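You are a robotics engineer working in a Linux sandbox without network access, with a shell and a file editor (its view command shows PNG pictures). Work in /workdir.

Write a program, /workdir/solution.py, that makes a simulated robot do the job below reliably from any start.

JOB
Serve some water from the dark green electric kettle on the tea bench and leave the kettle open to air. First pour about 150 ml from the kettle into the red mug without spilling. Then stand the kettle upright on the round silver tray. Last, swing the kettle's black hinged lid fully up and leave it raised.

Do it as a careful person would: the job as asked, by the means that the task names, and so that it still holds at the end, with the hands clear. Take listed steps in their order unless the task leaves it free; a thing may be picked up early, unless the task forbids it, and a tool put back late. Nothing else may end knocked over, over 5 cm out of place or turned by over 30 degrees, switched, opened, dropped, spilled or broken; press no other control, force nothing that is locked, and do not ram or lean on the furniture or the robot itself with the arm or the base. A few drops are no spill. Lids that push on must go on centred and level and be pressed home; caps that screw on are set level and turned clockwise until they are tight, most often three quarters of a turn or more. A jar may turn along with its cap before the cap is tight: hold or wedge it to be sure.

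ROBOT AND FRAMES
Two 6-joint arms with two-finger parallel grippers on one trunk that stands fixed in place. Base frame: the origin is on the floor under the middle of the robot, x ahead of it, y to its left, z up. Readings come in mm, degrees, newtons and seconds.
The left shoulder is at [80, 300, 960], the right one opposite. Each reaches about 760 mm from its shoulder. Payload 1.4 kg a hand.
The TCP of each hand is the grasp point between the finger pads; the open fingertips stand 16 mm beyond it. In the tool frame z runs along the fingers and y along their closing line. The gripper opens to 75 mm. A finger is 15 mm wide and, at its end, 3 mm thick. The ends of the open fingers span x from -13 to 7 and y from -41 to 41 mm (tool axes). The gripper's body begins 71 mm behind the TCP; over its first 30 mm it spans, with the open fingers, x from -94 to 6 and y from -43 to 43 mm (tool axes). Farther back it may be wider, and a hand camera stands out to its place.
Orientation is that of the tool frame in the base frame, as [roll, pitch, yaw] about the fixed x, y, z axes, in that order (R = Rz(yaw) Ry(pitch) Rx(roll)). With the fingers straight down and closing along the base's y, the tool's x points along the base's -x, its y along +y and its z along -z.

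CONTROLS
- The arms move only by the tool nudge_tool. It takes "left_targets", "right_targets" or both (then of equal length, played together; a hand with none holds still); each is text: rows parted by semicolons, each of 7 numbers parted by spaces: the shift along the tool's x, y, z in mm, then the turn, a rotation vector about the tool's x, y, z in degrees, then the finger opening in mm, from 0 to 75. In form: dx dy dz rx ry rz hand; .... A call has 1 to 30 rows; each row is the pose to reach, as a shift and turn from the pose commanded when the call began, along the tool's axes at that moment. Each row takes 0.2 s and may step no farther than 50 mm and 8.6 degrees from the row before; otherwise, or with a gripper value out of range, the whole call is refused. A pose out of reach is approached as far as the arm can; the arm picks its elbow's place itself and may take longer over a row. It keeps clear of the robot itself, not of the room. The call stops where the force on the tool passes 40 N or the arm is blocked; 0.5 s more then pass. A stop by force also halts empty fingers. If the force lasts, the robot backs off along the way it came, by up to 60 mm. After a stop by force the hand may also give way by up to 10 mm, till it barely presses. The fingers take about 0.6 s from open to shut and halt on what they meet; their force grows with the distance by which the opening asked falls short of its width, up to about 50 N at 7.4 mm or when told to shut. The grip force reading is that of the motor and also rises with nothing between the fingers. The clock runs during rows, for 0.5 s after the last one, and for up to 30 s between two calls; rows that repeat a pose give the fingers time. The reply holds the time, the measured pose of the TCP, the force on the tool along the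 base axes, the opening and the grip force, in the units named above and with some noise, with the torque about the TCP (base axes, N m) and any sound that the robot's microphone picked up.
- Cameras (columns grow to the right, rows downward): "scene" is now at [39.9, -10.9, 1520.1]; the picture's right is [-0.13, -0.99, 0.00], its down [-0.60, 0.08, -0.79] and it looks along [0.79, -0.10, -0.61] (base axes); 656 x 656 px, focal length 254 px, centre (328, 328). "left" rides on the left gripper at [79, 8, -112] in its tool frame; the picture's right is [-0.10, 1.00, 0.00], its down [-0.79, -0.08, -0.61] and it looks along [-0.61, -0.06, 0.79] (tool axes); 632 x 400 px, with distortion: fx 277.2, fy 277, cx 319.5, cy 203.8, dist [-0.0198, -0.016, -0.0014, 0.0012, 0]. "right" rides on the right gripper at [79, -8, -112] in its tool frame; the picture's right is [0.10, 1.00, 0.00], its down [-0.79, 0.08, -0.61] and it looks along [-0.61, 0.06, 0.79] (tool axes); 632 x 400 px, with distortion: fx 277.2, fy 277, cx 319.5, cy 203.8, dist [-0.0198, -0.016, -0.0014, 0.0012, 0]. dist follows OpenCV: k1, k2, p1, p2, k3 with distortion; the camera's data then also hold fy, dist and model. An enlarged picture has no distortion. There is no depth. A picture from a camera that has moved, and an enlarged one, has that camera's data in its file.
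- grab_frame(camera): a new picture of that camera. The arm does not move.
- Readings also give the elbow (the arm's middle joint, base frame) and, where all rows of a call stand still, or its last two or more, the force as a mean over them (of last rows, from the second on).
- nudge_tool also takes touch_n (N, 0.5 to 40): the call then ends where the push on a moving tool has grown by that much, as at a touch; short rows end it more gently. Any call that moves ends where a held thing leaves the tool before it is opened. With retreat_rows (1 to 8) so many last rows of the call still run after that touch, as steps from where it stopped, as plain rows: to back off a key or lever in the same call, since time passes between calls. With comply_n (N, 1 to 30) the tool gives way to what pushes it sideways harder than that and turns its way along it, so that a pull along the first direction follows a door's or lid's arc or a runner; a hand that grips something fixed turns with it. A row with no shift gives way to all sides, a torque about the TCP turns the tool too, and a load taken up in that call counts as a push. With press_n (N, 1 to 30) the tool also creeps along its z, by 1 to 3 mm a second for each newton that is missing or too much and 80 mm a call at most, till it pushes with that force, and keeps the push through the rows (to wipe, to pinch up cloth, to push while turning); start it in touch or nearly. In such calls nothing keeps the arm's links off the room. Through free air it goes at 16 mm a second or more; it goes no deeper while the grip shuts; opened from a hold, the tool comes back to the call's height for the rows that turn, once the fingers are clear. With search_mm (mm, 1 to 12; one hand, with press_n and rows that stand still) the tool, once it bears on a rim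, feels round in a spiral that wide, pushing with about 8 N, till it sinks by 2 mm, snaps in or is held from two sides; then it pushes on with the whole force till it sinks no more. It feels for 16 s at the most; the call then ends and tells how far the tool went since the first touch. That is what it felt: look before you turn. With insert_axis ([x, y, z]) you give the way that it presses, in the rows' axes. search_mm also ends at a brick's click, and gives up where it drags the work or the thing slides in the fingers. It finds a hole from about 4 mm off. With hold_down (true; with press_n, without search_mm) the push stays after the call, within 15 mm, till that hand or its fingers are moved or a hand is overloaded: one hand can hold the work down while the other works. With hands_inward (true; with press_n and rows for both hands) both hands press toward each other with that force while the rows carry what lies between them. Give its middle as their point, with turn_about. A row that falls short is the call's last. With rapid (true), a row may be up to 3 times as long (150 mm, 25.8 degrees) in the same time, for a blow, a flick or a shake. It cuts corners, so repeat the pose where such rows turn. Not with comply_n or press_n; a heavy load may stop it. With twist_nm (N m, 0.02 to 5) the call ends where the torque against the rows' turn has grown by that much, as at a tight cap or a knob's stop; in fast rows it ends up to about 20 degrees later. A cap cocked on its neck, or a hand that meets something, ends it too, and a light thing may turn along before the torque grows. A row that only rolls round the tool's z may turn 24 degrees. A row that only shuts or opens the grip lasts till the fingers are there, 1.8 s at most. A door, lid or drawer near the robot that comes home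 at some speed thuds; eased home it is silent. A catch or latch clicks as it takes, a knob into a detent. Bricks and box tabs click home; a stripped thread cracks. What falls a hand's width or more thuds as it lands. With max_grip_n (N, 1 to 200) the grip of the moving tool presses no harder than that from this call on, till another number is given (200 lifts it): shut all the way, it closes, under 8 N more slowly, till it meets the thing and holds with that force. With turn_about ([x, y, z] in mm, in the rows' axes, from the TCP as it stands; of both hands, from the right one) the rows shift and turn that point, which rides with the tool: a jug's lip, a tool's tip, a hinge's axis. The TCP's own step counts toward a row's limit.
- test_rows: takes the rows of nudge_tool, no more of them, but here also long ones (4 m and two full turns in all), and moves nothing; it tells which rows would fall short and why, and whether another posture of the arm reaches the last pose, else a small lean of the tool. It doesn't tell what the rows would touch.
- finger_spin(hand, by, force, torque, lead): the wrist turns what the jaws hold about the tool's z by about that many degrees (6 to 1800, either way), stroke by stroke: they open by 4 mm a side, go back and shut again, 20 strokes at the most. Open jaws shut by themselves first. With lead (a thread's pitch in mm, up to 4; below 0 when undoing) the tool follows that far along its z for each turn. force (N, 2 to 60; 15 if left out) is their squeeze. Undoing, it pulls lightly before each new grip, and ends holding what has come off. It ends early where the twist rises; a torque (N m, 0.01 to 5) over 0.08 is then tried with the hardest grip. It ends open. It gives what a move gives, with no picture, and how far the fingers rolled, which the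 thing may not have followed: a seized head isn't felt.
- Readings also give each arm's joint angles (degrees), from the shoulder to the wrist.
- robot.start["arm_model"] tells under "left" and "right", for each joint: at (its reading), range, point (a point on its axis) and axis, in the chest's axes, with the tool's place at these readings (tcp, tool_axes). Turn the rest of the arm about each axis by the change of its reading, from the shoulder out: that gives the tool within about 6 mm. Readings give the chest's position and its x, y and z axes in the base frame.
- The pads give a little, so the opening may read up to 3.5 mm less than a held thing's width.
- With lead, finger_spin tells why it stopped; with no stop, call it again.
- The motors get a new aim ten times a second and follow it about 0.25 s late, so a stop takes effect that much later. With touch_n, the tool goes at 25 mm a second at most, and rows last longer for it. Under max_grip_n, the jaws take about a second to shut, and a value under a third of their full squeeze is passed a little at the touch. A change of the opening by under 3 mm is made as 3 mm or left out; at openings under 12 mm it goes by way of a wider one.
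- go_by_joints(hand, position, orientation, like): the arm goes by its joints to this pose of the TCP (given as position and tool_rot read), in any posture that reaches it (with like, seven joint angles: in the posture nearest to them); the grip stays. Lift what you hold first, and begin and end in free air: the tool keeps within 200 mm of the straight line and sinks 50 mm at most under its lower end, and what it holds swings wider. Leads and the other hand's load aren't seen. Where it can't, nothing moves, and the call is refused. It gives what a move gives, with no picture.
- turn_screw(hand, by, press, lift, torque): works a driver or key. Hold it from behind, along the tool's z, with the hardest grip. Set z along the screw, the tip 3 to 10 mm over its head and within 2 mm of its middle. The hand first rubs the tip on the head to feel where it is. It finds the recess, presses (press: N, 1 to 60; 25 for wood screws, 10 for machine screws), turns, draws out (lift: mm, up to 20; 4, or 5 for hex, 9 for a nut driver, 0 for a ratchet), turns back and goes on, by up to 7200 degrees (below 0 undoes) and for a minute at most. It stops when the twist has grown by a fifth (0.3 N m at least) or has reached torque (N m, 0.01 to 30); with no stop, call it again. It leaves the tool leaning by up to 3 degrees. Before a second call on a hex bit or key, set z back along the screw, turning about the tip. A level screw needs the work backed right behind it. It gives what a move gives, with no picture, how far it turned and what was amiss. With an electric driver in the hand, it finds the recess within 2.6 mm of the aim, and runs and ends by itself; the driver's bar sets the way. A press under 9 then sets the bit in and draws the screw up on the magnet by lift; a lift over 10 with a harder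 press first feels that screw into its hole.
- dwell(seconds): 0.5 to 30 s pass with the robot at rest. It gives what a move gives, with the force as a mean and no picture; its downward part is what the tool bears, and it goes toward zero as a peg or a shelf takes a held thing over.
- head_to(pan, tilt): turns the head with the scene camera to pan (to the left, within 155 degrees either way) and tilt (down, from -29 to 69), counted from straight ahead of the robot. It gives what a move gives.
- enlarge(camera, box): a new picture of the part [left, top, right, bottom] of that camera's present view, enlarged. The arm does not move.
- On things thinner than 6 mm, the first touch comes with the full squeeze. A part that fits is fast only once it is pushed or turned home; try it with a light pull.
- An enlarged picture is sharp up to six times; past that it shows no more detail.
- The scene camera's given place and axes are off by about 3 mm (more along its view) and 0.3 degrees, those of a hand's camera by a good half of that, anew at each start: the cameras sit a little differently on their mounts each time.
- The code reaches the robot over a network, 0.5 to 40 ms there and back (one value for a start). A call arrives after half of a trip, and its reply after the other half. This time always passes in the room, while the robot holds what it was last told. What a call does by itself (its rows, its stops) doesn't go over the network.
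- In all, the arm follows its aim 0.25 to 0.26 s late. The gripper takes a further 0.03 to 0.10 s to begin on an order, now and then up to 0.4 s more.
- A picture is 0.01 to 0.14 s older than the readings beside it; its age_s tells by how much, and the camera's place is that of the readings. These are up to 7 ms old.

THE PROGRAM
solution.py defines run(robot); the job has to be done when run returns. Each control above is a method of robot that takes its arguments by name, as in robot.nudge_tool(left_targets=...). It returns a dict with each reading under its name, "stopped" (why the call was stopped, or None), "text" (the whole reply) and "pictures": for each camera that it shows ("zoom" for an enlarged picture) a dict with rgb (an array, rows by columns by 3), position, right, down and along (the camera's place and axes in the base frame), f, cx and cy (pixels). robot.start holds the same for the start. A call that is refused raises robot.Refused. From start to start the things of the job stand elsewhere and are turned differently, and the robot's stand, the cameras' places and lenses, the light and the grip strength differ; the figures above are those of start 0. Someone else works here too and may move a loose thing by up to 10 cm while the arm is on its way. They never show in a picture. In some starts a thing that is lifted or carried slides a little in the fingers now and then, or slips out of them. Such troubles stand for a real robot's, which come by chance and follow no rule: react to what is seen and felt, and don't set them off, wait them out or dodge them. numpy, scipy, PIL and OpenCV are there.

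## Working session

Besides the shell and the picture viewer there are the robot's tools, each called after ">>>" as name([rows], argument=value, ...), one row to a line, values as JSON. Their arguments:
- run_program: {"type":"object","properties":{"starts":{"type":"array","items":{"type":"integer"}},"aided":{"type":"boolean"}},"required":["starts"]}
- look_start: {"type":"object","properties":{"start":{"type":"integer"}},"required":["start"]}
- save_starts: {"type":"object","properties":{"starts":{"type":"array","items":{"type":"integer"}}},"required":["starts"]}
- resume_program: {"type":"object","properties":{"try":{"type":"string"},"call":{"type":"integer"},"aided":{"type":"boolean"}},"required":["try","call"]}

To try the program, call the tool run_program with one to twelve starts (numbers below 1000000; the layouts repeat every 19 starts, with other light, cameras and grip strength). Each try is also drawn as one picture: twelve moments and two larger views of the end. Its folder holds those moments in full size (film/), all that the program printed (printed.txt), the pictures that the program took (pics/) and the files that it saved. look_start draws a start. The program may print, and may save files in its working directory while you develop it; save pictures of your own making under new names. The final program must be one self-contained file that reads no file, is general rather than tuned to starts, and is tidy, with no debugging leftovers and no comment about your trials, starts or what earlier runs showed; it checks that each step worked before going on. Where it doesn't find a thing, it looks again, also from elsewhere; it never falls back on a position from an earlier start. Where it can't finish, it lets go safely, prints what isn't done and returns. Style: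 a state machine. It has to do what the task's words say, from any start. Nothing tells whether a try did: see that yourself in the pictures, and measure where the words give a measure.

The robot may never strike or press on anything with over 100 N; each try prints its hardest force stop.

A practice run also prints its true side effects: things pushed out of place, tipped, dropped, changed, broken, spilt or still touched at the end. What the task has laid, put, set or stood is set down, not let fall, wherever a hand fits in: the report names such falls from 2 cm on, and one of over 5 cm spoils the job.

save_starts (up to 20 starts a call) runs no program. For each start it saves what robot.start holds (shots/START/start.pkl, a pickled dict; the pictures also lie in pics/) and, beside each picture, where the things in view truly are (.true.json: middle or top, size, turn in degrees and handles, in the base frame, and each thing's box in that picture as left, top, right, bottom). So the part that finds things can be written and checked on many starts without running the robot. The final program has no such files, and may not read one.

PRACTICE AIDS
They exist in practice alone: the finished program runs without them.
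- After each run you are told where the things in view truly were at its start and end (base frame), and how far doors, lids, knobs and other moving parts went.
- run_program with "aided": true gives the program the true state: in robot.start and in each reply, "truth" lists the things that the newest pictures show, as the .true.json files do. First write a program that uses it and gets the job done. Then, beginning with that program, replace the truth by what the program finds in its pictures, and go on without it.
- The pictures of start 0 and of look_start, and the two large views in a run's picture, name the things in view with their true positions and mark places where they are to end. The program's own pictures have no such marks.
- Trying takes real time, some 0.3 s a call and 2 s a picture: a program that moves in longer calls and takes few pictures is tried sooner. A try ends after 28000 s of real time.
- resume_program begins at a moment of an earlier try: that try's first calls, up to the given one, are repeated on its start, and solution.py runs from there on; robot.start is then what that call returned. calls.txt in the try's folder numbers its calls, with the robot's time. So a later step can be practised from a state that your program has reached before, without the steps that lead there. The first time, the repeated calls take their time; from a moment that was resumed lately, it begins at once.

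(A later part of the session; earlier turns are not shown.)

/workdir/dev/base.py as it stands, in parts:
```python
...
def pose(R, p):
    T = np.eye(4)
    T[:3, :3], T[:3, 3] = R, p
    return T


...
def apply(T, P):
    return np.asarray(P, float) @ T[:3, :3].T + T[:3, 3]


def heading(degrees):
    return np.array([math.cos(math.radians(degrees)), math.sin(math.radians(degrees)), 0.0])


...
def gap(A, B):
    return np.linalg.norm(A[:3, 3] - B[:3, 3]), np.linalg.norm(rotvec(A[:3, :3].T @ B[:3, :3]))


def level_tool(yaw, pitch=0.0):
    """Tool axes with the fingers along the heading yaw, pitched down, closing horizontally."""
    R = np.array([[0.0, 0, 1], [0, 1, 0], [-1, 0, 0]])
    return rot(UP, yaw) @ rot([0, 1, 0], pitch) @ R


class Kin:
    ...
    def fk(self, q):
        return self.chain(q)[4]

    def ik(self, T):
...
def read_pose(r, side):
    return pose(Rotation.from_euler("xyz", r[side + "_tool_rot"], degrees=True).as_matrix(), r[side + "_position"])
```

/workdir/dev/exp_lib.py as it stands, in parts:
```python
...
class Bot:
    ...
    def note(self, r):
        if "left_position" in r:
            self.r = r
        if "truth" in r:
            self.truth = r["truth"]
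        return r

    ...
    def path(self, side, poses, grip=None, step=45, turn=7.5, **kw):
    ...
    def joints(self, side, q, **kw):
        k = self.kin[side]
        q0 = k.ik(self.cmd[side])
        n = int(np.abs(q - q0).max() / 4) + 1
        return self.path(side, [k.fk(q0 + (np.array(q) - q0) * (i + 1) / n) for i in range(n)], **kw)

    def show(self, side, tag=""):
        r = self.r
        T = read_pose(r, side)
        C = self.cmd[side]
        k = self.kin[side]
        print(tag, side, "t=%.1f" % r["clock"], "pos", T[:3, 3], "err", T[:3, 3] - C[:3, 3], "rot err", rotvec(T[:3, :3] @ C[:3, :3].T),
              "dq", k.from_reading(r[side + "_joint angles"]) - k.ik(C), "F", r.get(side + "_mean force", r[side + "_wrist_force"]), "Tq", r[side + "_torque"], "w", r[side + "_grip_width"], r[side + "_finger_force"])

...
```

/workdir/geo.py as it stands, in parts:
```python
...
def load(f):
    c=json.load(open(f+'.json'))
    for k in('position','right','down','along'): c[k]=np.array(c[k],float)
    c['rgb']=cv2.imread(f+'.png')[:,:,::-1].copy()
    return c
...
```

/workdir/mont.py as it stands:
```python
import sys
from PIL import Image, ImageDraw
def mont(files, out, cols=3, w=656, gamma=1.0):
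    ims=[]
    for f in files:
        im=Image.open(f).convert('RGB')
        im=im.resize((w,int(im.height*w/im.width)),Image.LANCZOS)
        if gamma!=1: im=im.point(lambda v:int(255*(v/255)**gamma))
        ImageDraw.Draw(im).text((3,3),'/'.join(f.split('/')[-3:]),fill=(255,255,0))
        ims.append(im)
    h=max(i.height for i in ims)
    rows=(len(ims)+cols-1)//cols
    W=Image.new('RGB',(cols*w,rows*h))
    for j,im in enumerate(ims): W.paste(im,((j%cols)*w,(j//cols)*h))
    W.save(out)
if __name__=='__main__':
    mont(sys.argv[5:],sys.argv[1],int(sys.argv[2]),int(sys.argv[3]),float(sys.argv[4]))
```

>>> run_program(starts=[1], aided=true)

```text
start 1: the program ran to its end; ended at 115 s after 86 calls; force stops 0; side effects: kettle is still touched; picture: runs/005_start1/film.png
truly, at the start (base frame, mm): kettle middle [550.0, 149.0, 1018.0], turned -90.0 degrees; mug middle [531.0, -308.0, 969.0], turned 104.0 degrees; serving tray top [550.0, -60.0, 922.0], turned 0.0 degrees; kettle lid middle [551.0, 177.0, 1119.0], turned to -0.0 degrees (shut 0.0, open 82.0); kettle switch middle [453.0, 125.0, 942.0], turned to -0.0 degrees (shut 0.0, open 14.0); saucer middle [670.0, 280.0, 928.0], turned -115.0 degrees; spoons drawer middle [528.0, 121.0, 764.0], slid to 0.0 (shut 0.0, open 336.0); tokens drawer middle [528.0, -330.0, 764.0], slid to 0.0 (shut 0.0, open 336.0); tea glass middle [660.0, -380.0, 966.0], turned 150.0 degrees; serving tray middle [550.0, -60.0, 930.0], turned 0.0 degrees
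truly, at the end (base frame, mm): kettle middle [512.0, -28.0, 1031.0], turned -96.0 degrees; mug middle [531.0, -308.0, 969.0], turned 104.0 degrees; kettle lid middle [530.0, -26.0, 1134.0], turned to -0.0 degrees (shut 0.0, open 82.0); kettle switch middle [404.0, -25.0, 968.0], turned to -0.0 degrees (shut 0.0, open 14.0); serving tray middle [550.0, -60.0, 930.0], turned 0.0 degrees; saucer middle [670.0, 280.0, 928.0], turned -115.0 degrees; coffee cup middle [781.0, 230.0, 948.0], turned -180.0 degrees; coffee pot middle [749.0, -139.0, 972.0], turned -80.0 degrees; spoons drawer middle [528.0, 121.0, 764.0], slid to 0.0 (shut 0.0, open 336.0); coffee plunger middle [934.0, 60.0, 1138.0], slid to -0.0 (shut 0.0, open 12.0); coffee plate dial middle [823.0, 300.0, 962.0], turned to 0.0 degrees (shut 0.0, open 160.0); tea glass middle [660.0, -380.0, 966.0], turned 150.0 degrees; sugar plunger middle [934.0, -100.0, 1138.0], slid to -0.0 (shut 0.0, open 12.0); coffee pot middle [748.0, -265.0, 978.0], turned -85.0 degrees; coffee pot middle [743.0, 388.0, 972.0], turned -65.0 degrees
truly, parts that move: kettle lid turns from 0 (shut) to 82 (open) degrees: -0 at the start, -0 to -0 on the way, -0 at the end; kettle switch turns from 0 (shut) to 14 (open) degrees: -0 at the start, -0 to -0 on the way, -0 at the end; spoons drawer slides from 0 (shut) to 336 (open) mm: 0 at the start, 0 to 0 on the way, 0 at the end; tokens drawer slides from 0 (shut) to 336 (open) mm: 0 at the start, 0 to 0 on the way, 0 at the end; coffee plate dial turns from 0 (shut) to 160 (open) degrees: 0 at the start, 0 to 0 on the way, 0 at the end; coffee plunger slides from 0 (shut) to 12 (open) mm: -0 at the start, -0 to -0 on the way, -0 at the end; sugar plunger slides from 0 (shut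) to 12 (open) mm: -0 at the start, -0 to -0 on the way, -0 at the end
9.6  -40.3 -152.9] rot err [24.5 15.  -0.8] dq [-2.   6.5  3.8 15.9 -0.2  6.4] F [-2.19, 3.34, -2.48] Tq [-0.02, 0.0, -0.1] w 0.0 43.2
      kettle [501.3  25.5 944.2] up [  8.  -14.5  54.9] in hand: bar [143.  -37.4  89.9] rot [-23.3  13.2  11.8]
(400, -150, 1200, -70, 0) left t=74.0 pos [ 399.2 -152.2 1200.2] err [  21.1  -49.1 -183.6] rot err [25.2 15.1 -0.6] dq [-2.7  6.2  6.2 19.5  0.1  8.2] F [-3.28, 2.19, -2.2] Tq [0.01, -0.02, 0.05] w 0.0 42.7
      kettle [501.3  25.5 944.2] up [  8.  -14.5  54.9] in hand: bar [143.7 111.2  15.1] rot [-63.3  17.2   6.7]
(380, -200, 1200, -100, 0) left t=80.8 pos [ 376.7 -198.9 1198.2] err [  21.4  -47.5 -195.1] rot err [24.8 14.8 -0.7] dq [-2.6  0.4 19.6 20.  -1.1 14.9] F [-3.65, 3.81, -1.82] Tq [0.0, 0.02, 0.01] w 0.0 43.3
      kettle [501.3  25.5 944.2] up [  8.  -14.5  54.9] in hand: bar [141.5 116.5 -94.4] rot [-93.3  20.1   2.3]
(380, -200, 1200, -100, -20) left t=86.3 pos [ 378.3 -198.5 1197.8] err [  20.4  -48.7 -194.1] rot err [24.5 14.4 -0.6] dq [-2.9 -3.8 28.5 15.7 -1.  16.1] F [-4.95, 4.27, -3.14] Tq [-0.05, -0.03, -0.03] w 0.0 42.8
      kettle [501.3  25.5 944.2] up [  8.  -14.5  54.9] in hand: bar [ 92.2 158.4 -91.2] rot [-94.9   3.2  17.8]
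(380, -200, 1200, -100, 0) left t=92.4 pos [ 382.6 -203.3 1203.8] err [  29.8  -56.2 -201.2] rot err [25.1 15.4 -1. ] dq [-2.6  2.6 17.6 19.6 -1.3 14. ] F [5.05, -4.12, 2.45] Tq [0.01, 0.01, -0.02] w 0.0 42.9
      kettle [501.3  25.5 944.2] up [  8.  -14.5  54.9] in hand: bar [147.4 111.2 -95.6] rot [-92.6  19.8   2.3]
(450, -50, 1200, -30, 0) left t=104.7 pos [ 448.2  -41.7 1196.2] err [  19.5  -44.  -150.7] rot err [25.1 15.5 -1. ] dq [-2.6  7.5  2.  17.4  0.2  6.9] F [2.23, -2.96, 1.72] Tq [0.04, 0.05, -0.01] w 0.0 42.8
      kettle [501.3  25.5 944.2] up [  8.  -14.5  54.9] in hand: bar [137.9 -46.4  97.9] rot [-22.7  12.3  11.5]
(556, 55, 1200, 0, 0) left t=110.7 pos [ 556.6   57.1 1198.4] err [  16.4  -39.1 -134.6] rot err [24.9 15.  -0.6] dq [-3.8  5.9  8.4  3.1  1.2 15.2] F [-3.94, 2.04, -2.96] Tq [-0.03, -0.09, 0.03] w 0.0 42.9
      kettle [501.3  25.5 944.2] up [  8.  -14.5  54.9] in hand: bar [ 141.4 -185.1  -50.6] rot [ 7.6  9.3 14.8]
(556, 55, 1120, 0, 0) left t=115.2 pos [ 554.    59.6 1113.6] err [  -5.3    3.1 -143.1] rot err [24.9 15.  -0.1] dq [-0.7  1.4 14.9  1.9 -1.2 14. ] F [-4.12, 4.13, -1.31] Tq [0.01, -0.03, -0.07] w 0.0 42.7
      kettle [501.6  25.6 944.4] up [  8.  -14.6  54.8] in hand: bar [  58.2 -187.8  -46.3] rot [ 7.1  9.4 15.3]
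```

```bash
cd /workdir; R=$(ls -d runs/* | tail -1); cut -c1-260 $R/printed.txt; python3 mont.py pics/a.png 4 500 0.7 $(ls $R/pics/*.png | grep -v 000_)
```

```text
in left t=18.7 pos [ 554.9   57.7 1065.4] err [-4.2 -0.2 -4.9] rot err [ 0.6  1.  -0. ] dq [-0.3 -0.4  0.7  1.1  0.3 -0.1] F [-0.5, -0.9, 0.0] Tq [-0.02, 0.07, 0.08] w 50.0 0.1
      kettle [551.3 176.4 920. ] up [ 0.   0.  57.3] in hand: bar [-2.6 -2.2 -0.6] rot [0. 0. 0.]
shut left t=21.5 pos [ 556.1   59.5 1062. ] err [-3.   1.6 -8.3] rot err [-1.   1.4  1. ] dq [-0.2 -0.1  0.6  1.3  1.1 -2.1] F [-4.1, 1.9, -0.3] Tq [-0.35, -0.06, 0.16] w 25.2 60.4
      kettle [551.1 176.1 920.3] up [ 0.1 -0.3 57.3] in hand: bar [-5.6 -5.1  1.3] rot [-0.5 -0.3  1.9]
lift 10 left t=23.1 pos [ 556.3   58.5 1062.7] err [ -2.2   0.9 -36.5] rot err [-0.9  4.6  1.1] dq [-0.1  1.7  1.7  2.3  1.2 -4.2] F [-1.9, 0.5, -6.3] Tq [-0.76, -0.18, 0.17] w 25.2 59.6
      kettle [551.  176.1 920.8] up [ 0.5 -0.6 57.3] in hand: bar [-4.9 -4.7  2. ] rot [-1.2 -0.6  0.8]
lift 20 left t=24.5 pos [ 555.3   56.3 1064. ] err [  1.1  -4.7 -81.6] rot err [ 2.  10.2 -0.2] dq [-0.   4.1  3.2  5.4  0.  -5.5] F [0.8, -0.7, -13.1] Tq [-1.13, -0.17, 0.03] w 25.2 60.1
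      kettle [551.  176.  921.9] up [ 1.  -1.4 57.3] in hand: bar [-3.1 -4.7  3.3] rot [-1.6 -1.5  0.3]
lift 30 left t=26.0 pos [ 554.3   59.  1090.6] err [   5.6   -9.6 -107.9] rot err [ 4.6 14.8 -1. ] dq [ 0.   4.5  3.9 10.1 -0.4 -6.4] F [-0.5, 1.6, -15.0] Tq [-0.98, 0.19, -0.03] w 25.2 60.0
      kettle [547.5 175.  945.7] up [ 0.8  0.1 57.3] in hand: bar [-3.3 -4.5  3.3] rot [-2.2 -0.  -0.4]
lift 40 left t=27.5 pos [ 556.1   59.5 1110.7] err [   9.5   -9.4 -106.2] rot err [ 4.1 14.  -0.2] dq [ 0.1  4.6  4.1  8.8  0.4 -6.2] F [2.3, -1.5, -13.5] Tq [-1.09, 0.07, -0.02] w 25.2 60.0
      kettle [549.6 173.  964.1] up [-0.2  1.2 57.3] in hand: bar [-3.9 -4.   3.7] rot [-2.9  1.1 -0.4]
lift 50 left t=29.0 pos [ 556.3   58.9 1119.1] err [   9.7   -7.8 -104. ] rot err [ 4.  13.8  0.1] dq [ 0.1  4.4  4.1  8.5  0.8 -6. ] F [-0.8, -0.2, -12.5] Tq [-1.07, 0.05, 0.11] w 25.2 60.0
      kettle [550.  171.9 972.9] up [-0.1  1.3 57.3] in hand: bar [-4.4 -4.4  2.7] rot [-2.7  0.8 -0.7]
lift 50 left t=30.5 pos [ 555.9   58.3 1119.5] err [   8.9   -7.3 -101. ] rot err [ 4.1 13.8  0.3] dq [ 0.1  4.2  3.5  9.3  0.8 -5.8] F [-0.4, 1.3, -13.0] Tq [-1.05, 0.07, 0.05] w 25.2 59.9
      kettle [548.8 172.4 973.5] up [ 0.4  1.  57.3] in hand: bar [-4.  -3.9  3.7] rot [-2.9  1.1 -0.5]
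lift 50 left t=31.9 pos [ 555.9   58.4 1119.6] err [  8.3  -6.9 -97.7] rot err [ 4.2 13.8  0.2] dq [ 0.1  4.   3.  10.   0.8 -5.7] F [0.7, -0.6, -10.1] Tq [-1.02, 0.12, 0.08] w 25.2 60.2
      kettle [549.1 172.3 973.7] up [ 0.3  1.  57.3] in hand: bar [-4.2 -4.   3.6] rot [-2.9  1.  -0.6]
(556, 55, 1200, 0, 0) left t=37.5 pos [ 555.4   54.5 1199.2] err [  19.7  -15.7 -105.7] rot err [ 4.4 14.1 -0.1] dq [ 0.3  4.5  4.   9.2  0.3 -6.1] F [-0.01, 0.76, -13.81] Tq [-1.09, 0.02, 0.02] w 25.2 59.7
      kettle [ 547.9  168.5 1053. ] up [ 0.6  1.  57.3] in hand: bar [-3.7 -4.1  3.9] rot [-2.9  1.1 -0.6]
(450, 55, 1200, 0, 0) left t=43.0 pos [ 448.6   56.  1204.5] err [  4.7  -4.1 -54.5] rot err [2.6 7.5 1. ] dq [ 0.2  1.8  2.6  6.4  1.2 -5.4] F [-0.47, 0.03, -7.93] Tq [-1.05, 0.04, 0.15] w 25.2 59.6
      kettle [ 440.7  167.1 1057.1] up [ 0.2  2.3 57.3] in hand: bar [-5.3 -3.4  2.6] rot [-3.2  1.6 -1.3]
   odd: {'stopped': 'stopped in row 1 (left hand): the arm was blocked; the commanded pose is now the measured one', 'stopped in row 1 (left hand)': 'the arm was blocked; the commanded pose is now the measured one'}
(450, -50, 1200, -30, 0) left t=50.4 pos [ 450.1  -54.9 1181.1] err [  10.1  -27.1 -138.7] rot err [11.2 19.5 -2.4] dq [-0.3  4.6  4.8 14.4 -1.1 -7.4] F [-0.78, 0.23, -2.9] Tq [0.01, 0.12, -0.07] w 0.0 43.0
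      kettle [501.3  25.5 944.2] up [  8.  -14.5  54.9] in hand: bar [120.  -33.2  94.3] rot [-24.   10.5  11.4]
   odd: {'stopped': 'stopped in row 1 (left hand): the held thing left the tool; the commanded pose is now the measured one', 'stopped in row 1 (left hand)': 'the held thing left the tool; the commanded pose is now the measured one'}
(450, -50, 1200, -30, -15) left t=55.1 pos [ 449.7  -51.7 1202.2] err [  23.4  -48.5 -159.3] rot err [26.1 15.7 -1. ] dq [-2.7  7.7  2.2 17.4 -0.2  8.1] F [-0.13, -0.49, -1.95] Tq [0.05, -0.03, 0.05] w 0.0 42.6
      kettle [501.3  25.5 944.2] up [  8.  -14.5  54.9] in hand: bar [149.7   0.5  90.6] rot [-25.3  10.2  25.7]
(450, -50, 1200, -30, -25) left t=59.8 pos [ 449.1  -48.6 1200.4] err [  20.3  -44.5 -150.5] rot err [25.1 15.1 -0.7] dq [-2.9  6.9  1.9 17.4  0.3  8.4] F [1.32, -2.24, 1.65] Tq [0.02, 0.02, 0.03] w 0.0 42.8
      kettle [501.3  25.5 944.2] up [  8.  -14.5  54.9] in hand: bar [146.7  25.5  92.1] rot [-26.    7.9  36.5]
(450, -50, 1200, -30, 0) left t=66.1 pos [ 450.1  -51.2 1199.7] err [  19.6  -40.3 -152.9] rot err [24.5 15.  -0.8] dq [-2.   6.5  3.8 15.9 -0.2  6.4] F [-2.19, 3.34, -2.48] Tq [-0.02, 0.0, -0.1] w 0.0 43.2
      kettle [501.3  25.5 944.2] up [  8.  -14.5  54.9] in hand: bar [143.  -37.4  89.9] rot [-23.3  13.2  11.8]
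(400, -150, 1200, -70, 0) left t=74.0 pos [ 399.2 -152.2 1200.2] err [  21.1  -49.1 -183.6] rot err [25.2 15.1 -0.6] dq [-2.7  6.2  6.2 19.5  0.1  8.2] F [-3.28, 2.19, -2.2] Tq [0.01, -0.02, 0.05] w 0.0 42.7
      kettle [501.3  25.5 944.2] up [  8.  -14.5  54.9] in hand: bar [143.7 111.2  15.1] rot [-63.3  17.2   6.7]
(380, -200, 1200, -100, 0) left t=80.8 pos [ 376.7 -198.9 1198.2] err [  21.4  -47.5 -195.1] rot err [24.8 14.8 -0.7] dq [-2.6  0.4 19.6 20.  -1.1 14.9] F [-3.65, 3.81, -1.82] Tq [0.0, 0.02, 0.01] w 0.0 43.3
      kettle [501.3  25.5 944.2] up [  8.  -14.5  54.9] in hand: bar [141.5 116.5 -94.4] rot [-93.3  20.1   2.3]
(380, -200, 1200, -100, -20) left t=86.3 pos [ 378.3 -198.5 1197.8] err [  20.4  -48.7 -194.1] rot err [24.5 14.4 -0.6] dq [-2.9 -3.8 28.5 15.7 -1.  16.1] F [-4.95, 4.27, -3.14] Tq [-0.05, -0.03, -0.03] w 0.0 42.8
      kettle [501.3  25.5 944.2] up [  8.  -14.5  54.9] in hand: bar [ 92.2 158.4 -91.2] rot [-94.9   3.2  17.8]
(380, -200, 1200, -100, 0) left t=92.4 pos [ 382.6 -203.3 1203.8] err [  29.8  -56.2 -201.2] rot err [25.1 15.4 -1. ] dq [-2.6  2.6 17.6 19.6 -1.3 14. ] F [5.05, -4.12, 2.45] Tq [0.01, 0.01, -0.02] w 0.0 42.9
      kettle [501.3  25.5 944.2] up [  8.  -14.5  54.9] in hand: bar [147.4 111.2 -95.6] rot [-92.6  19.8   2.3]
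(450, -50, 1200, -30, 0) left t=104.7 pos [ 448.2  -41.7 1196.2] err [  19.5  -44.  -150.7] rot err [25.1 15.5 -1. ] dq [-2.6  7.5  2.  17.4  0.2  6.9] F [2.23, -2.96, 1.72] Tq [0.04, 0.05, -0.01] w 0.0 42.8
      kettle [501.3  25.5 944.2] up [  8.  -14.5  54.9] in hand: bar [137.9 -46.4  97.9] rot [-22.7  12.3  11.5]
(556, 55, 1200, 0, 0) left t=110.7 pos [ 556.6   57.1 1198.4] err [  16.4  -39.1 -134.6] rot err [24.9 15.  -0.6] dq [-3.8  5.9  8.4  3.1  1.2 15.2] F [-3.94, 2.04, -2.96] Tq [-0.03, -0.09, 0.03] w 0.0 42.9
      kettle [501.3  25.5 944.2] up [  8.  -14.5  54.9] in hand: bar [ 141.4 -185.1  -50.6] rot [ 7.6  9.3 14.8]
(556, 55, 1120, 0, 0) left t=115.2 pos [ 554.    59.6 1113.6] err [  -5.3    3.1 -143.1] rot err [24.9 15.  -0.1] dq [-0.7  1.4 14.9  1.9 -1.2 14. ] F [-4.12, 4.13, -1.31] Tq [0.01, -0.03, -0.07] w 0.0 42.7
      kettle [501.6  25.6 944.4] up [  8.  -14.6  54.8] in hand: bar [  58.2 -187.8  -46.3] rot [ 7.1  9.4 15.3]
```

View /workdir/pics/a.png

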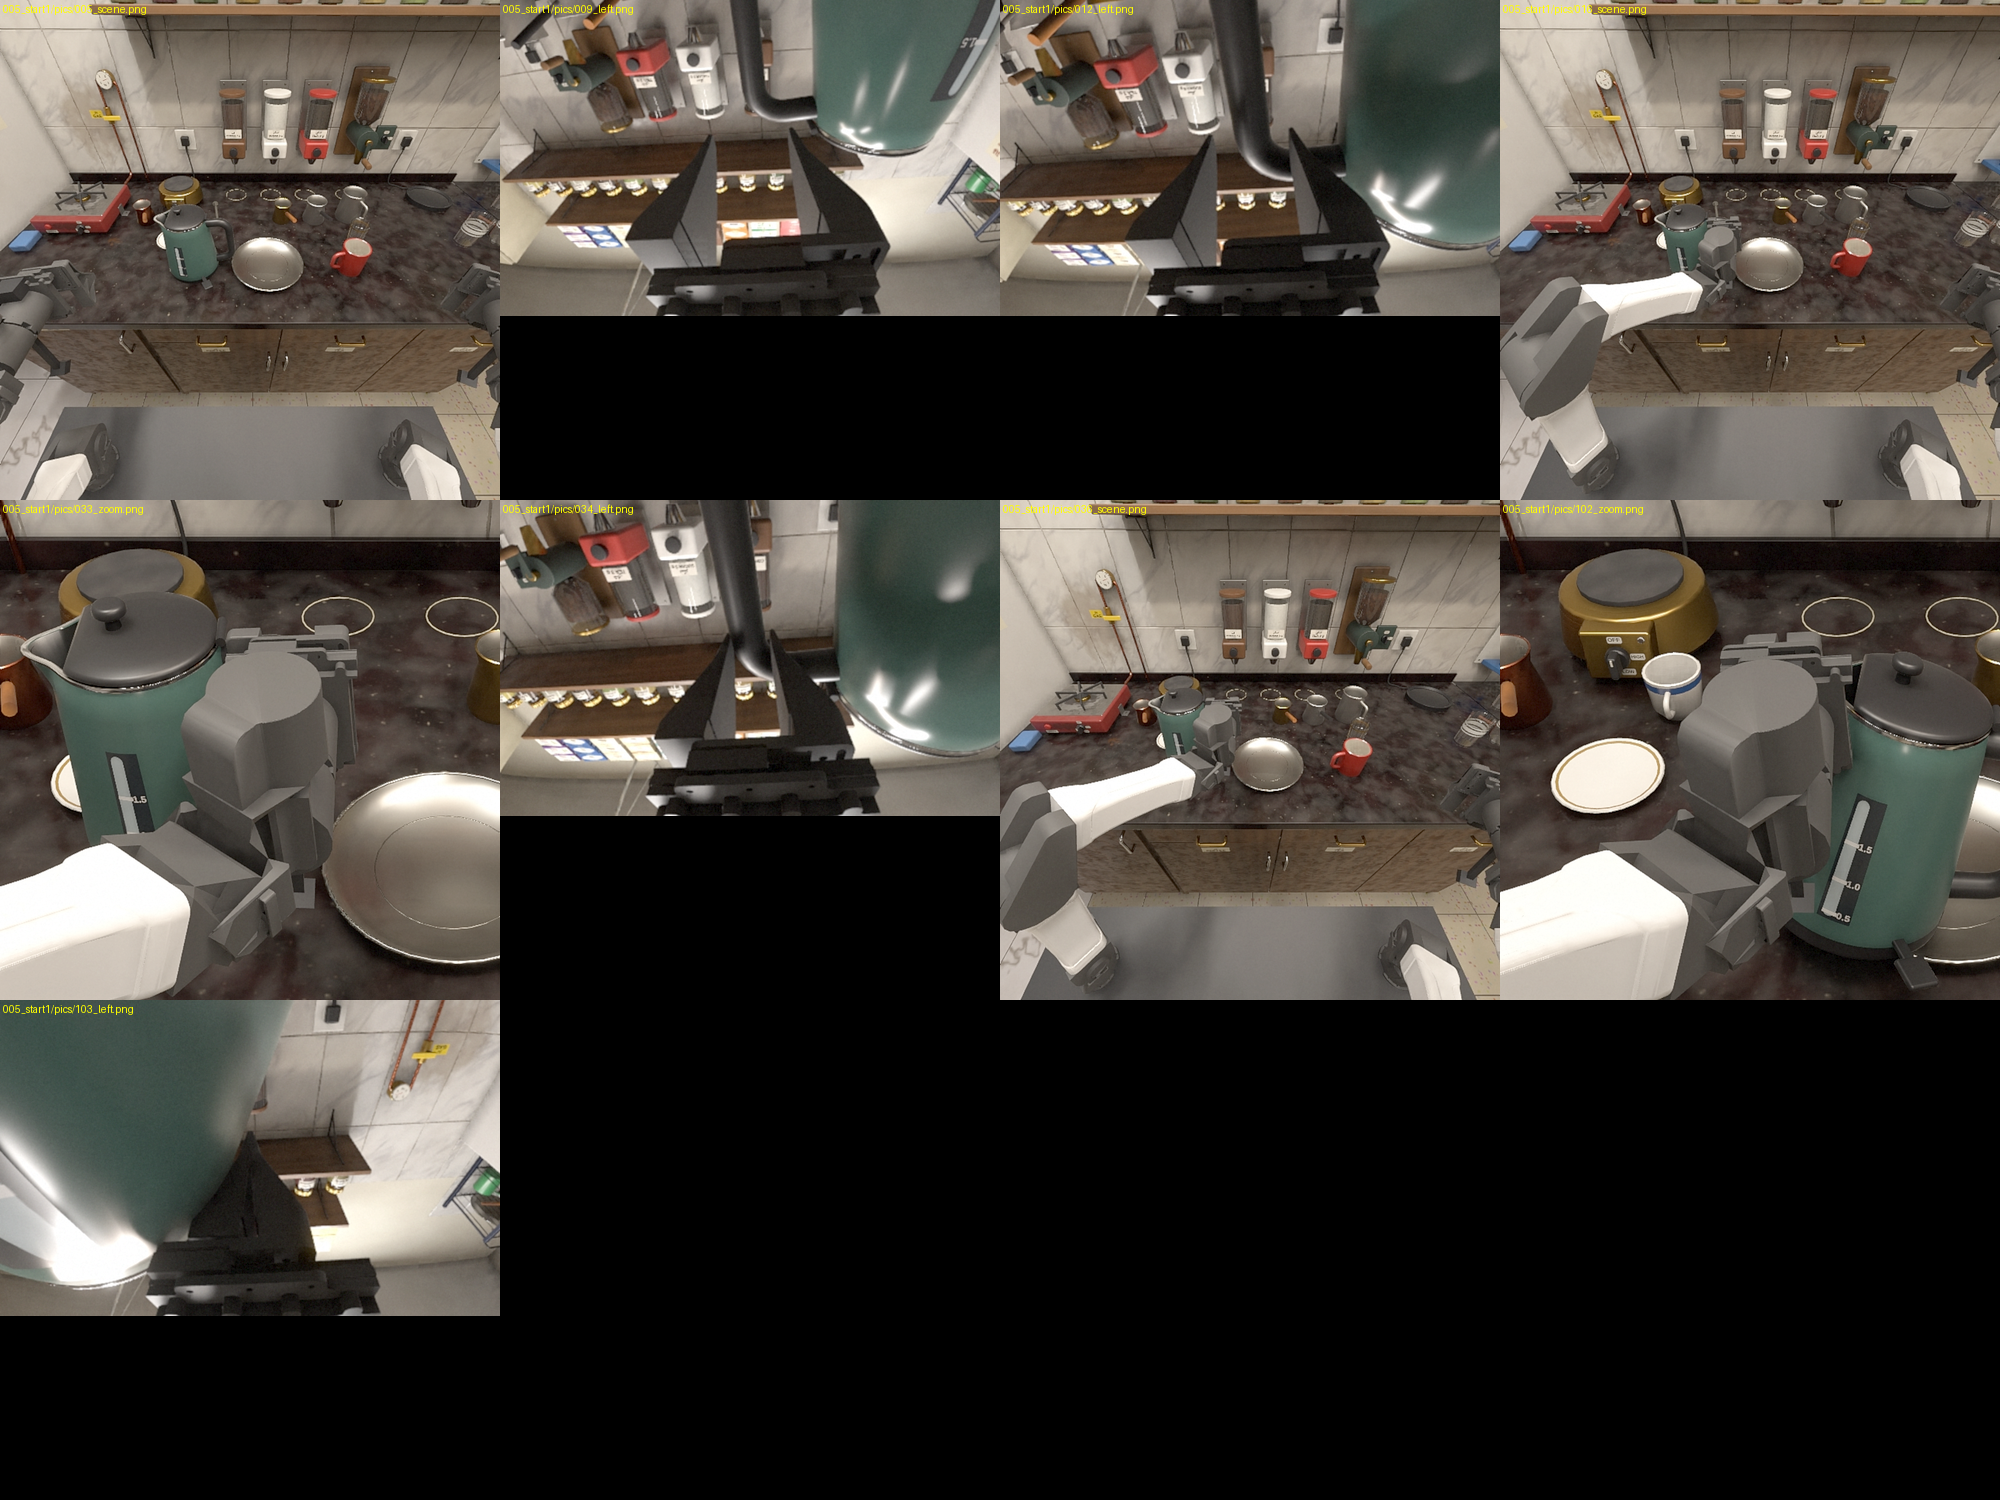

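```bash
cd /workdir; R=$(ls -d runs/* | tail -1); sed -n 30,62p $R/calls.txt; ls $R $R/film
```

```text
30 33.0 s head_to
31 33.0 s grab_frame
32 34.6 s nudge_tool
33 35.3 s nudge_tool
34 36.0 s nudge_tool
35 37.5 s dwell
36 40.0 s nudge_tool
37 40.8 s nudge_tool
38 41.5 s nudge_tool
39 43.0 s dwell
40 46.7 s nudge_tool
41 47.6 s nudge_tool
42 48.9 s nudge_tool
43 50.4 s dwell
44 51.5 s nudge_tool
45 52.9 s nudge_tool
46 53.6 s nudge_tool
47 55.1 s dwell
48 56.8 s nudge_tool
49 57.5 s nudge_tool
50 58.3 s nudge_tool
51 59.8 s dwell
52 63.1 s nudge_tool
53 63.8 s nudge_tool
54 64.5 s nudge_tool
55 66.1 s dwell
56 71.0 s nudge_tool
57 71.7 s nudge_tool
58 72.5 s nudge_tool
59 74.0 s dwell
60 77.7 s nudge_tool
61 78.6 s nudge_tool
62 79.3 s nudge_tool
runs/005_start1:
calls.txt
film
film.png
log.pkl
pics
printed.txt
solution.py

runs/005_start1/film:
00_0s.png
01_9s.png
02_21s.png
03_27s.png
04_33s.png
05_47s.png
06_53s.png
07_64s.png
08_78s.png
09_89s.png
10_105s.png
11_115s.png
```

View /workdir/runs/005_start1/film.png

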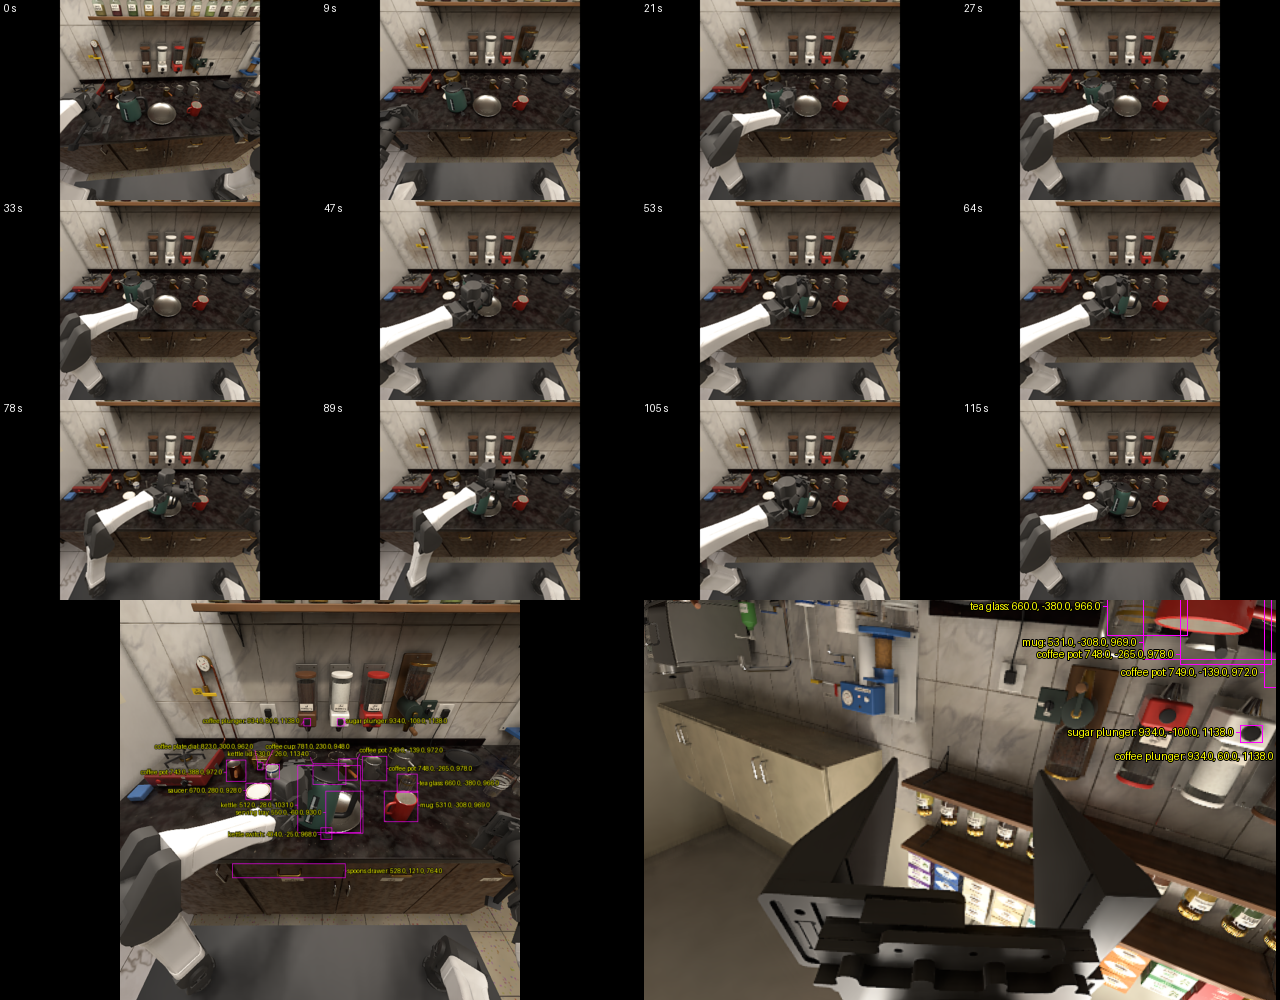

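```bash
cd /workdir; python3 - <<'EOF'
import pickle,numpy as np
L=pickle.load(open('runs/005_start1/log.pkl','rb'))
for l in L:
    if l['tag'].startswith('(450, 55'): C=l['cmd']
open('dev/e3.py','w').write('''
def run(robot):
    b = Bot(robot)
    S = "left"
    k = b.kin[S]
    b.cmd[S] = np.array(%r)
    b.grip[S] = 0
    b.show(S, "start")
    T = pose(level_tool(-30), [450, -50, 1200])
    q = k.ik(T) + k.ik(b.cmd[S]) - b.q(S)
    b.joints(S, q, step=20, turn=3)
    b.show(S, "moved")
    print(b.q(S), k.ik(T), k.ik(b.cmd[S]))
    qd = k.ik(T)
    q = k.ik(b.cmd[S]) + 0.9 * (qd - b.q(S))
    print(gap(k.fk(q), b.cmd[S]))
    r = b.joints(S, q)
    b.show(S, "servo")
    print(r["text"])
    b.note(robot.dwell(seconds=1))
    b.show(S, "dwell")
''' % (C.tolist(),))
EOF
cat dev/base.py dev/exp_lib.py dev/e3.py > solution.py
```

```text
(no output)
```

>>> resume_program(try="runs/005_start1", call=39, aided=true)

```text
start 1: the program ran to its end; ended at 49 s after 3 calls; force stops 0; side effects: kettle is still touched; picture: runs/006_start1/film.png
truly, at the start (base frame, mm): kettle middle [550.0, 149.0, 1018.0], turned -90.0 degrees; mug middle [531.0, -308.0, 969.0], turned 104.0 degrees; serving tray top [550.0, -60.0, 922.0], turned 0.0 degrees; kettle lid middle [551.0, 177.0, 1119.0], turned to -0.0 degrees (shut 0.0, open 82.0); kettle switch middle [453.0, 125.0, 942.0], turned to -0.0 degrees (shut 0.0, open 14.0); saucer middle [670.0, 280.0, 928.0], turned -115.0 degrees; spoons drawer middle [528.0, 121.0, 764.0], slid to 0.0 (shut 0.0, open 336.0); tokens drawer middle [528.0, -330.0, 764.0], slid to 0.0 (shut 0.0, open 336.0); tea glass middle [660.0, -380.0, 966.0], turned 150.0 degrees; serving tray middle [550.0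, -60.0, 930.0], turned 0.0 degrees
truly, at the end (base frame, mm): kettle middle [487.0, 17.0, 1135.0], turned -117.0 degrees; mug middle [531.0, -308.0, 969.0], turned 104.0 degrees; serving tray top [550.0, -60.0, 922.0], turned 0.0 degrees; kettle lid middle [504.0, 39.0, 1236.0], turned to -0.0 degrees (shut 0.0, open 82.0); kettle switch middle [388.0, 41.0, 1064.0], turned to 0.0 degrees (shut 0.0, open 14.0); serving tray middle [550.0, -60.0, 930.0], turned 0.0 degrees; tea glass middle [660.0, -380.0, 966.0], turned 150.0 degrees; coffee pot middle [749.0, -139.0, 972.0], turned -80.0 degrees
truly, parts that move: kettle lid turns from 0 (shut) to 82 (open) degrees: -0 at the start, -0 to -0 on the way, -0 at the end; kettle switch turns from 0 (shut) to 14 (open) degrees: -0 at the start, -0 to -0 on the way, 0 at the end; spoons drawer slides from 0 (shut) to 336 (open) mm: 0 at the start, 0 to 0 on the way, 0 at the end; tokens drawer slides from 0 (shut) to 336 (open) mm: 0 at the start, 0 to 0 on the way, 0 at the end; coffee plate dial turns from 0 (shut) to 160 (open) degrees: 0 at the start, 0 to 0 on the way, 0 at the end; coffee plunger slides from 0 (shut) to 12 (open) mm: -0 at the start, -0 to -0 on the way, -0 at the end; sugar plunger slides from 0 (shut) to 12 (open) mm: -0 at the start, -0 to -0 on the way, -0 at the end
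start left t=43.0 pos [ 448.7   56.  1204.6] err [  4.8  -4.1 -54.4] rot err [2.6 7.5 1. ] dq [ 0.2  1.8  2.6  6.4  1.2 -5.4] F [-0.24, 0.31, -8.14] Tq [-1.02, 0.03, 0.11] w 25.2 59.9
moved left t=46.7 pos [ 443.7  -54.5 1156.5] err [  -1.1   -8.5 -107.8] rot err [ 8.6 15.7 -0.8] dq [ 0.   2.8  4.3 11.4 -0.7 -6. ] F [-7.3, 7.8, -16.9] Tq [-0.91, 0.56, 0.08] w 25.2 60.4
[-47.5   4.8  97.   -4.1  15.4  -0.6] [-47.3   3.8  95.3  -9.1  17.3   0. ] [-47.5   2.   92.7 -15.5  16.1   5.4]
(np.float64(40.510331304587815), np.float64(7.0516115302696))
servo left t=47.6 pos [ 449.1  -53.3 1180.8] err [   6.   -18.8 -122.3] rot err [10.2 17.5 -1.6] dq [-0.1  3.6  4.3 13.4 -0.7 -6.4] F [-3.5, 4.1, -16.9] Tq [-0.95, 0.62, 0.0] w 25.2 59.5
clock: 47.6
left_position: [449.1, -53.3, 1180.8]
left_tool_rot: [170.6, 86.6, 140.2]
left_wrist_force: [-3.5, 4.1, -16.9]
left_torque: [-0.95, 0.62, 0.0]
left_grip_width: 25.2
left_finger_force: 59.5
left_joint angles: [47.5, 4.7, 0.0, 95.4, -6.6, 107.1, 0.5]
left_elbow: [88.1, 268.9, 1223.1]
right_position: [287.7, -431.7, 1127.3]
right_tool_rot: [-179.2, 79.6, 150.7]
right_wrist_force: [-1.2, -0.6, 0.8]
right_torque: [-0.02, 0.05, 0.04]
right_grip_width: 75.1
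right_finger_force: 0.1
right_joint angles: [-30.0, -54.9, 0.0, 134.8, 20.5, 90.1, -0.1]
right_elbow: [-110.1, -201.9, 1111.9]
left joints allow a turn about the tool's z of: [110.0, -120.0]
chest position: [0.1, -0.1, 960.2]
chest axes: [[1.0, 0.0, -0.0002], [0.0, 1.0, 0.0], [0.0002, 0.0, 1.0]]
head pan, tilt: [-0.1, 45.0]
dwell left t=49.2 pos [ 449.7  -52.3 1181.2] err [   6.6  -17.8 -121.9] rot err [10.1 17.5 -1.5] dq [-0.   3.6  4.3 13.4 -0.7 -6.4] F [-1.76, 1.89, -13.07] Tq [-0.88, 0.62, -0.03] w 25.2 59.9
```

```bash
cd /workdir; cat >> dev/exp_lib.py <<'EOF'

    KP = np.array([80, 80, 80, 10, 10, 10.0])

    def sag(self, side, q, com, weight):
        k = self.kin[side]
        g = np.zeros(6)
        for j in range(6):
            d = np.zeros(6); d[j] = 0.5
            g[j] = (apply(k.fk(q + d), com)[2] - apply(k.fk(q - d), com)[2]) / 1000 / math.radians(1)
        return np.degrees(weight * g / self.KP)
EOF
python3 - <<'EOF'
import pickle,numpy as np
L=pickle.load(open('runs/005_start1/log.pkl','rb'))
for l in L:
    if l['tag'].startswith('(450, 55'): C=l['cmd']
open('dev/hold1.py','w').write('''
def held(robot):
    b = Bot(robot)
    b.cmd["left"] = np.array(%r)
    b.grip["left"] = 0
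    return b, "left", b.kin["left"]
COM = np.array([85, 110, -5.0])
''' % (C.tolist(),))
EOF
cat > dev/e3.py <<'EOF'
def run(robot):
    b, S, k = held(robot)
    b.show(S, "start")
    def aim(T):
        q = k.ik(T)
        return q + b.sag(S, q, COM, 10.5)
    b.joints(S, aim(pose(level_tool(0), [450, 55, 1300])), step=20, turn=3)
    b.show(S, "up")
    for i in range(1, 25):
        T = pose(level_tool(-3 * i), [450, 55 - 5 * i, 1300])
        r = b.joints(S, aim(T), step=10, turn=2)
        b.show(S, "%d lag %.1f %.1f" % (i, *gap(b.cmd[S], read_pose(b.r, S))))
        if r["stopped"]:
            break
EOF
cat dev/base.py dev/exp_lib.py dev/hold1.py dev/e3.py > solution.py
```

```text
(no output)
```

>>> resume_program(try="runs/005_start1", call=39)

```text
start 1: the program ran to its end; ended at 53 s after 9 calls; force stops 0; side effects: kettle was dropped, not set down; picture: runs/007_start1/film.png
truly, at the start (base frame, mm): kettle middle [550.0, 149.0, 1018.0], turned -90.0 degrees; mug middle [531.0, -308.0, 969.0], turned 104.0 degrees; serving tray top [550.0, -60.0, 922.0], turned 0.0 degrees; kettle lid middle [551.0, 177.0, 1119.0], turned to -0.0 degrees (shut 0.0, open 82.0); kettle switch middle [453.0, 125.0, 942.0], turned to -0.0 degrees (shut 0.0, open 14.0); saucer middle [670.0, 280.0, 928.0], turned -115.0 degrees; spoons drawer middle [528.0, 121.0, 764.0], slid to 0.0 (shut 0.0, open 336.0); tokens drawer middle [528.0, -330.0, 764.0], slid to 0.0 (shut 0.0, open 336.0); tea glass middle [660.0, -380.0, 966.0], turned 150.0 degrees; serving tray middle [550.0, -60.0, 930.0], turned 0.0 degrees
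truly, at the end (base frame, mm): kettle middle [479.0, 82.0, 1157.0], turned -114.0 degrees; mug middle [531.0, -308.0, 969.0], turned 104.0 degrees; serving tray top [550.0, -60.0, 922.0], turned 0.0 degrees; kettle lid middle [507.0, 99.0, 1256.0], turned to -0.0 degrees (shut 0.0, open 82.0); kettle switch middle [370.0, 105.0, 1100.0], turned to 0.0 degrees (shut 0.0, open 14.0); serving tray middle [550.0, -60.0, 930.0], turned 0.0 degrees; tea glass middle [660.0, -380.0, 966.0], turned 150.0 degrees; coffee pot middle [749.0, -139.0, 972.0], turned -80.0 degrees
truly, parts that move: kettle lid turns from 0 (shut) to 82 (open) degrees: -0 at the start, -0 to -0 on the way, -0 at the end; kettle switch turns from 0 (shut) to 14 (open) degrees: -0 at the start, -0 to -0 on the way, 0 at the end; spoons drawer slides from 0 (shut) to 336 (open) mm: 0 at the start, 0 to 0 on the way, 0 at the end; tokens drawer slides from 0 (shut) to 336 (open) mm: 0 at the start, 0 to 0 on the way, 0 at the end
start left t=43.0 pos [ 448.7   56.  1204.6] err [  4.8  -4.1 -54.4] rot err [2.6 7.5 1. ] dq [ 0.2  1.8  2.6  6.4  1.2 -5.4] F [-0.24, 0.31, -8.14] Tq [-1.02, 0.03, 0.11] w 25.2 59.9
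up left t=45.1 pos [ 448.    59.1 1298.8] err [ 10.2 -14.3 -56.6] rot err [2.1 7.6 0.3] dq [ 0.   2.   3.2  6.1  0.7 -6.2] F [-3.6, 5.1, -18.2] Tq [-1.23, -0.04, 0.01] w 25.2 60.4
1 lag 65.2 9.2 left t=46.1 pos [ 449.2   52.5 1298.2] err [ 11.7 -16.3 -62. ] rot err [2.9 8.7 0.2] dq [-0.1  2.5  2.8  7.1  0.7 -6.1] F [3.6, -5.2, -2.0] Tq [-1.04, 0.17, 0.11] w 25.2 60.0
2 lag 71.7 10.3 left t=47.1 pos [ 450.6   45.4 1297.4] err [ 13.6 -18.9 -67.8] rot err [3.5 9.7 0.1] dq [-0.2  3.   2.5  7.6  0.9 -6.1] F [5.2, -5.5, -1.5] Tq [-1.04, 0.15, 0.05] w 25.2 59.9
3 lag 80.8 11.9 left t=48.0 pos [ 452.2   39.1 1293.9] err [ 15.7 -20.7 -76.5] rot err [ 4.5 11.   0.1] dq [-0.1  3.3  2.8  8.3  0.7 -6. ] F [0.1, -0.9, -11.2] Tq [-1.14, 0.14, 0.1] w 25.2 59.7
4 lag 86.4 13.1 left t=48.9 pos [ 452.7   33.1 1293.9] err [ 16.9 -22.3 -81.7] rot err [ 4.9 12.1 -0.1] dq [-0.2  3.6  2.6  9.1  0.7 -6.2] F [2.6, -4.1, -7.6] Tq [-1.08, 0.15, 0.12] w 25.2 60.4
5 lag 90.3 14.0 left t=49.9 pos [ 452.9   28.6 1295.3] err [ 17.8 -22.4 -85.6] rot err [ 5.3 13.  -0.1] dq [-0.1  3.7  2.6  9.8  0.7 -6.1] F [2.2, -3.2, -7.3] Tq [-1.11, 0.27, 0.09] w 25.2 60.1
6 lag 97.1 15.4 left t=50.9 pos [ 453.1   23.6 1293.8] err [ 18.9 -22.9 -92.4] rot err [ 5.9 14.2 -0.3] dq [-0.   3.7  3.1 10.4  0.3 -6.2] F [1.2, -2.6, -9.1] Tq [-1.05, 0.18, 0.08] w 25.2 60.0
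7 lag 102.9 16.6 left t=51.9 pos [ 452.2   17.7 1293.3] err [ 18.9 -24.4 -98.1] rot err [ 6.5 15.3 -0.4] dq [-0.3  3.8  3.1 11.1  0.8 -6.1] F [-1.6, 0.0, -11.6] Tq [-1.13, 0.46, 0.16] w 25.2 60.1
   odd: {'stopped': 'stopped in row 2 (left hand): the arm was blocked; the commanded pose is now the measured one', 'stopped in row 2 (left hand)': 'the arm was blocked; the commanded pose is now the measured one'}
8 lag 193.5 33.7 left t=53.3 pos [ 448.2    7.7 1206. ] err [  15.9  -30.  -190.5] rot err [13.  31.1 -0.4] dq [ -0.3   6.5   6.1  23.1  -0.1 -11.9] F [-0.8, -1.1, -8.8] Tq [-1.07, 0.41, 0.22] w 24.1 59.7
```

```bash
cd /workdir; R=$(ls -d runs/* | tail -1); cut -c1-260 $R/printed.txt
```

```text
start left t=43.0 pos [ 448.7   56.  1204.6] err [  4.8  -4.1 -54.4] rot err [2.6 7.5 1. ] dq [ 0.2  1.8  2.6  6.4  1.2 -5.4] F [-0.24, 0.31, -8.14] Tq [-1.02, 0.03, 0.11] w 25.2 59.9
up left t=45.1 pos [ 448.    59.1 1298.8] err [ 10.2 -14.3 -56.6] rot err [2.1 7.6 0.3] dq [ 0.   2.   3.2  6.1  0.7 -6.2] F [-3.6, 5.1, -18.2] Tq [-1.23, -0.04, 0.01] w 25.2 60.4
1 lag 65.2 9.2 left t=46.1 pos [ 449.2   52.5 1298.2] err [ 11.7 -16.3 -62. ] rot err [2.9 8.7 0.2] dq [-0.1  2.5  2.8  7.1  0.7 -6.1] F [3.6, -5.2, -2.0] Tq [-1.04, 0.17, 0.11] w 25.2 60.0
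2 lag 71.7 10.3 left t=47.1 pos [ 450.6   45.4 1297.4] err [ 13.6 -18.9 -67.8] rot err [3.5 9.7 0.1] dq [-0.2  3.   2.5  7.6  0.9 -6.1] F [5.2, -5.5, -1.5] Tq [-1.04, 0.15, 0.05] w 25.2 59.9
3 lag 80.8 11.9 left t=48.0 pos [ 452.2   39.1 1293.9] err [ 15.7 -20.7 -76.5] rot err [ 4.5 11.   0.1] dq [-0.1  3.3  2.8  8.3  0.7 -6. ] F [0.1, -0.9, -11.2] Tq [-1.14, 0.14, 0.1] w 25.2 59.7
4 lag 86.4 13.1 left t=48.9 pos [ 452.7   33.1 1293.9] err [ 16.9 -22.3 -81.7] rot err [ 4.9 12.1 -0.1] dq [-0.2  3.6  2.6  9.1  0.7 -6.2] F [2.6, -4.1, -7.6] Tq [-1.08, 0.15, 0.12] w 25.2 60.4
5 lag 90.3 14.0 left t=49.9 pos [ 452.9   28.6 1295.3] err [ 17.8 -22.4 -85.6] rot err [ 5.3 13.  -0.1] dq [-0.1  3.7  2.6  9.8  0.7 -6.1] F [2.2, -3.2, -7.3] Tq [-1.11, 0.27, 0.09] w 25.2 60.1
6 lag 97.1 15.4 left t=50.9 pos [ 453.1   23.6 1293.8] err [ 18.9 -22.9 -92.4] rot err [ 5.9 14.2 -0.3] dq [-0.   3.7  3.1 10.4  0.3 -6.2] F [1.2, -2.6, -9.1] Tq [-1.05, 0.18, 0.08] w 25.2 60.0
7 lag 102.9 16.6 left t=51.9 pos [ 452.2   17.7 1293.3] err [ 18.9 -24.4 -98.1] rot err [ 6.5 15.3 -0.4] dq [-0.3  3.8  3.1 11.1  0.8 -6.1] F [-1.6, 0.0, -11.6] Tq [-1.13, 0.46, 0.16] w 25.2 60.1
   odd: {'stopped': 'stopped in row 2 (left hand): the arm was blocked; the commanded pose is now the measured one', 'stopped in row 2 (left hand)': 'the arm was blocked; the commanded pose is now the measured one'}
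8 lag 193.5 33.7 left t=53.3 pos [ 448.2    7.7 1206. ] err [  15.9  -30.  -190.5] rot err [13.  31.1 -0.4] dq [ -0.3   6.5   6.1  23.1  -0.1 -11.9] F [-0.8, -1.1, -8.8] Tq [-1.07, 0.41, 0.22] w 24.1 59.7
```

```bash
cd /workdir; cat > dev/e3.py <<'EOF'
def run(robot):
    b, S, k = held(robot)
    b.show(S, "start")
    def aim(T):
        q = k.ik(T)
        return q + b.sag(S, q, COM, 10.5)
    b.joints(S, aim(pose(level_tool(0), [450, 55, 1280])), step=20, turn=3)
    b.show(S, "up")
    q = k.ik(pose(level_tool(0), [450, 55, 1280]))
    print(q)
    for i in range(1, 14):
        w = k.base + heading(q[0]) * (np.linalg.norm(np.array([450 - 166 - 60, 55 - 300])) + 14 * i)
        T = pose(level_tool(0), [w[0] + 166, w[1], 1280 - 5 * i])
        r = b.joints(S, aim(T), step=10, turn=2)
        if not r["stopped"]:
            r = b.path(S, [b.cmd[S]] * 4)
        b.show(S, "%d lag %.1f %.1f" % (i, *gap(b.cmd[S], read_pose(b.r, S))))
        if r["stopped"]:
            break
EOF
cat dev/base.py dev/exp_lib.py dev/hold1.py dev/e3.py > solution.py
```

```text
(no output)
```

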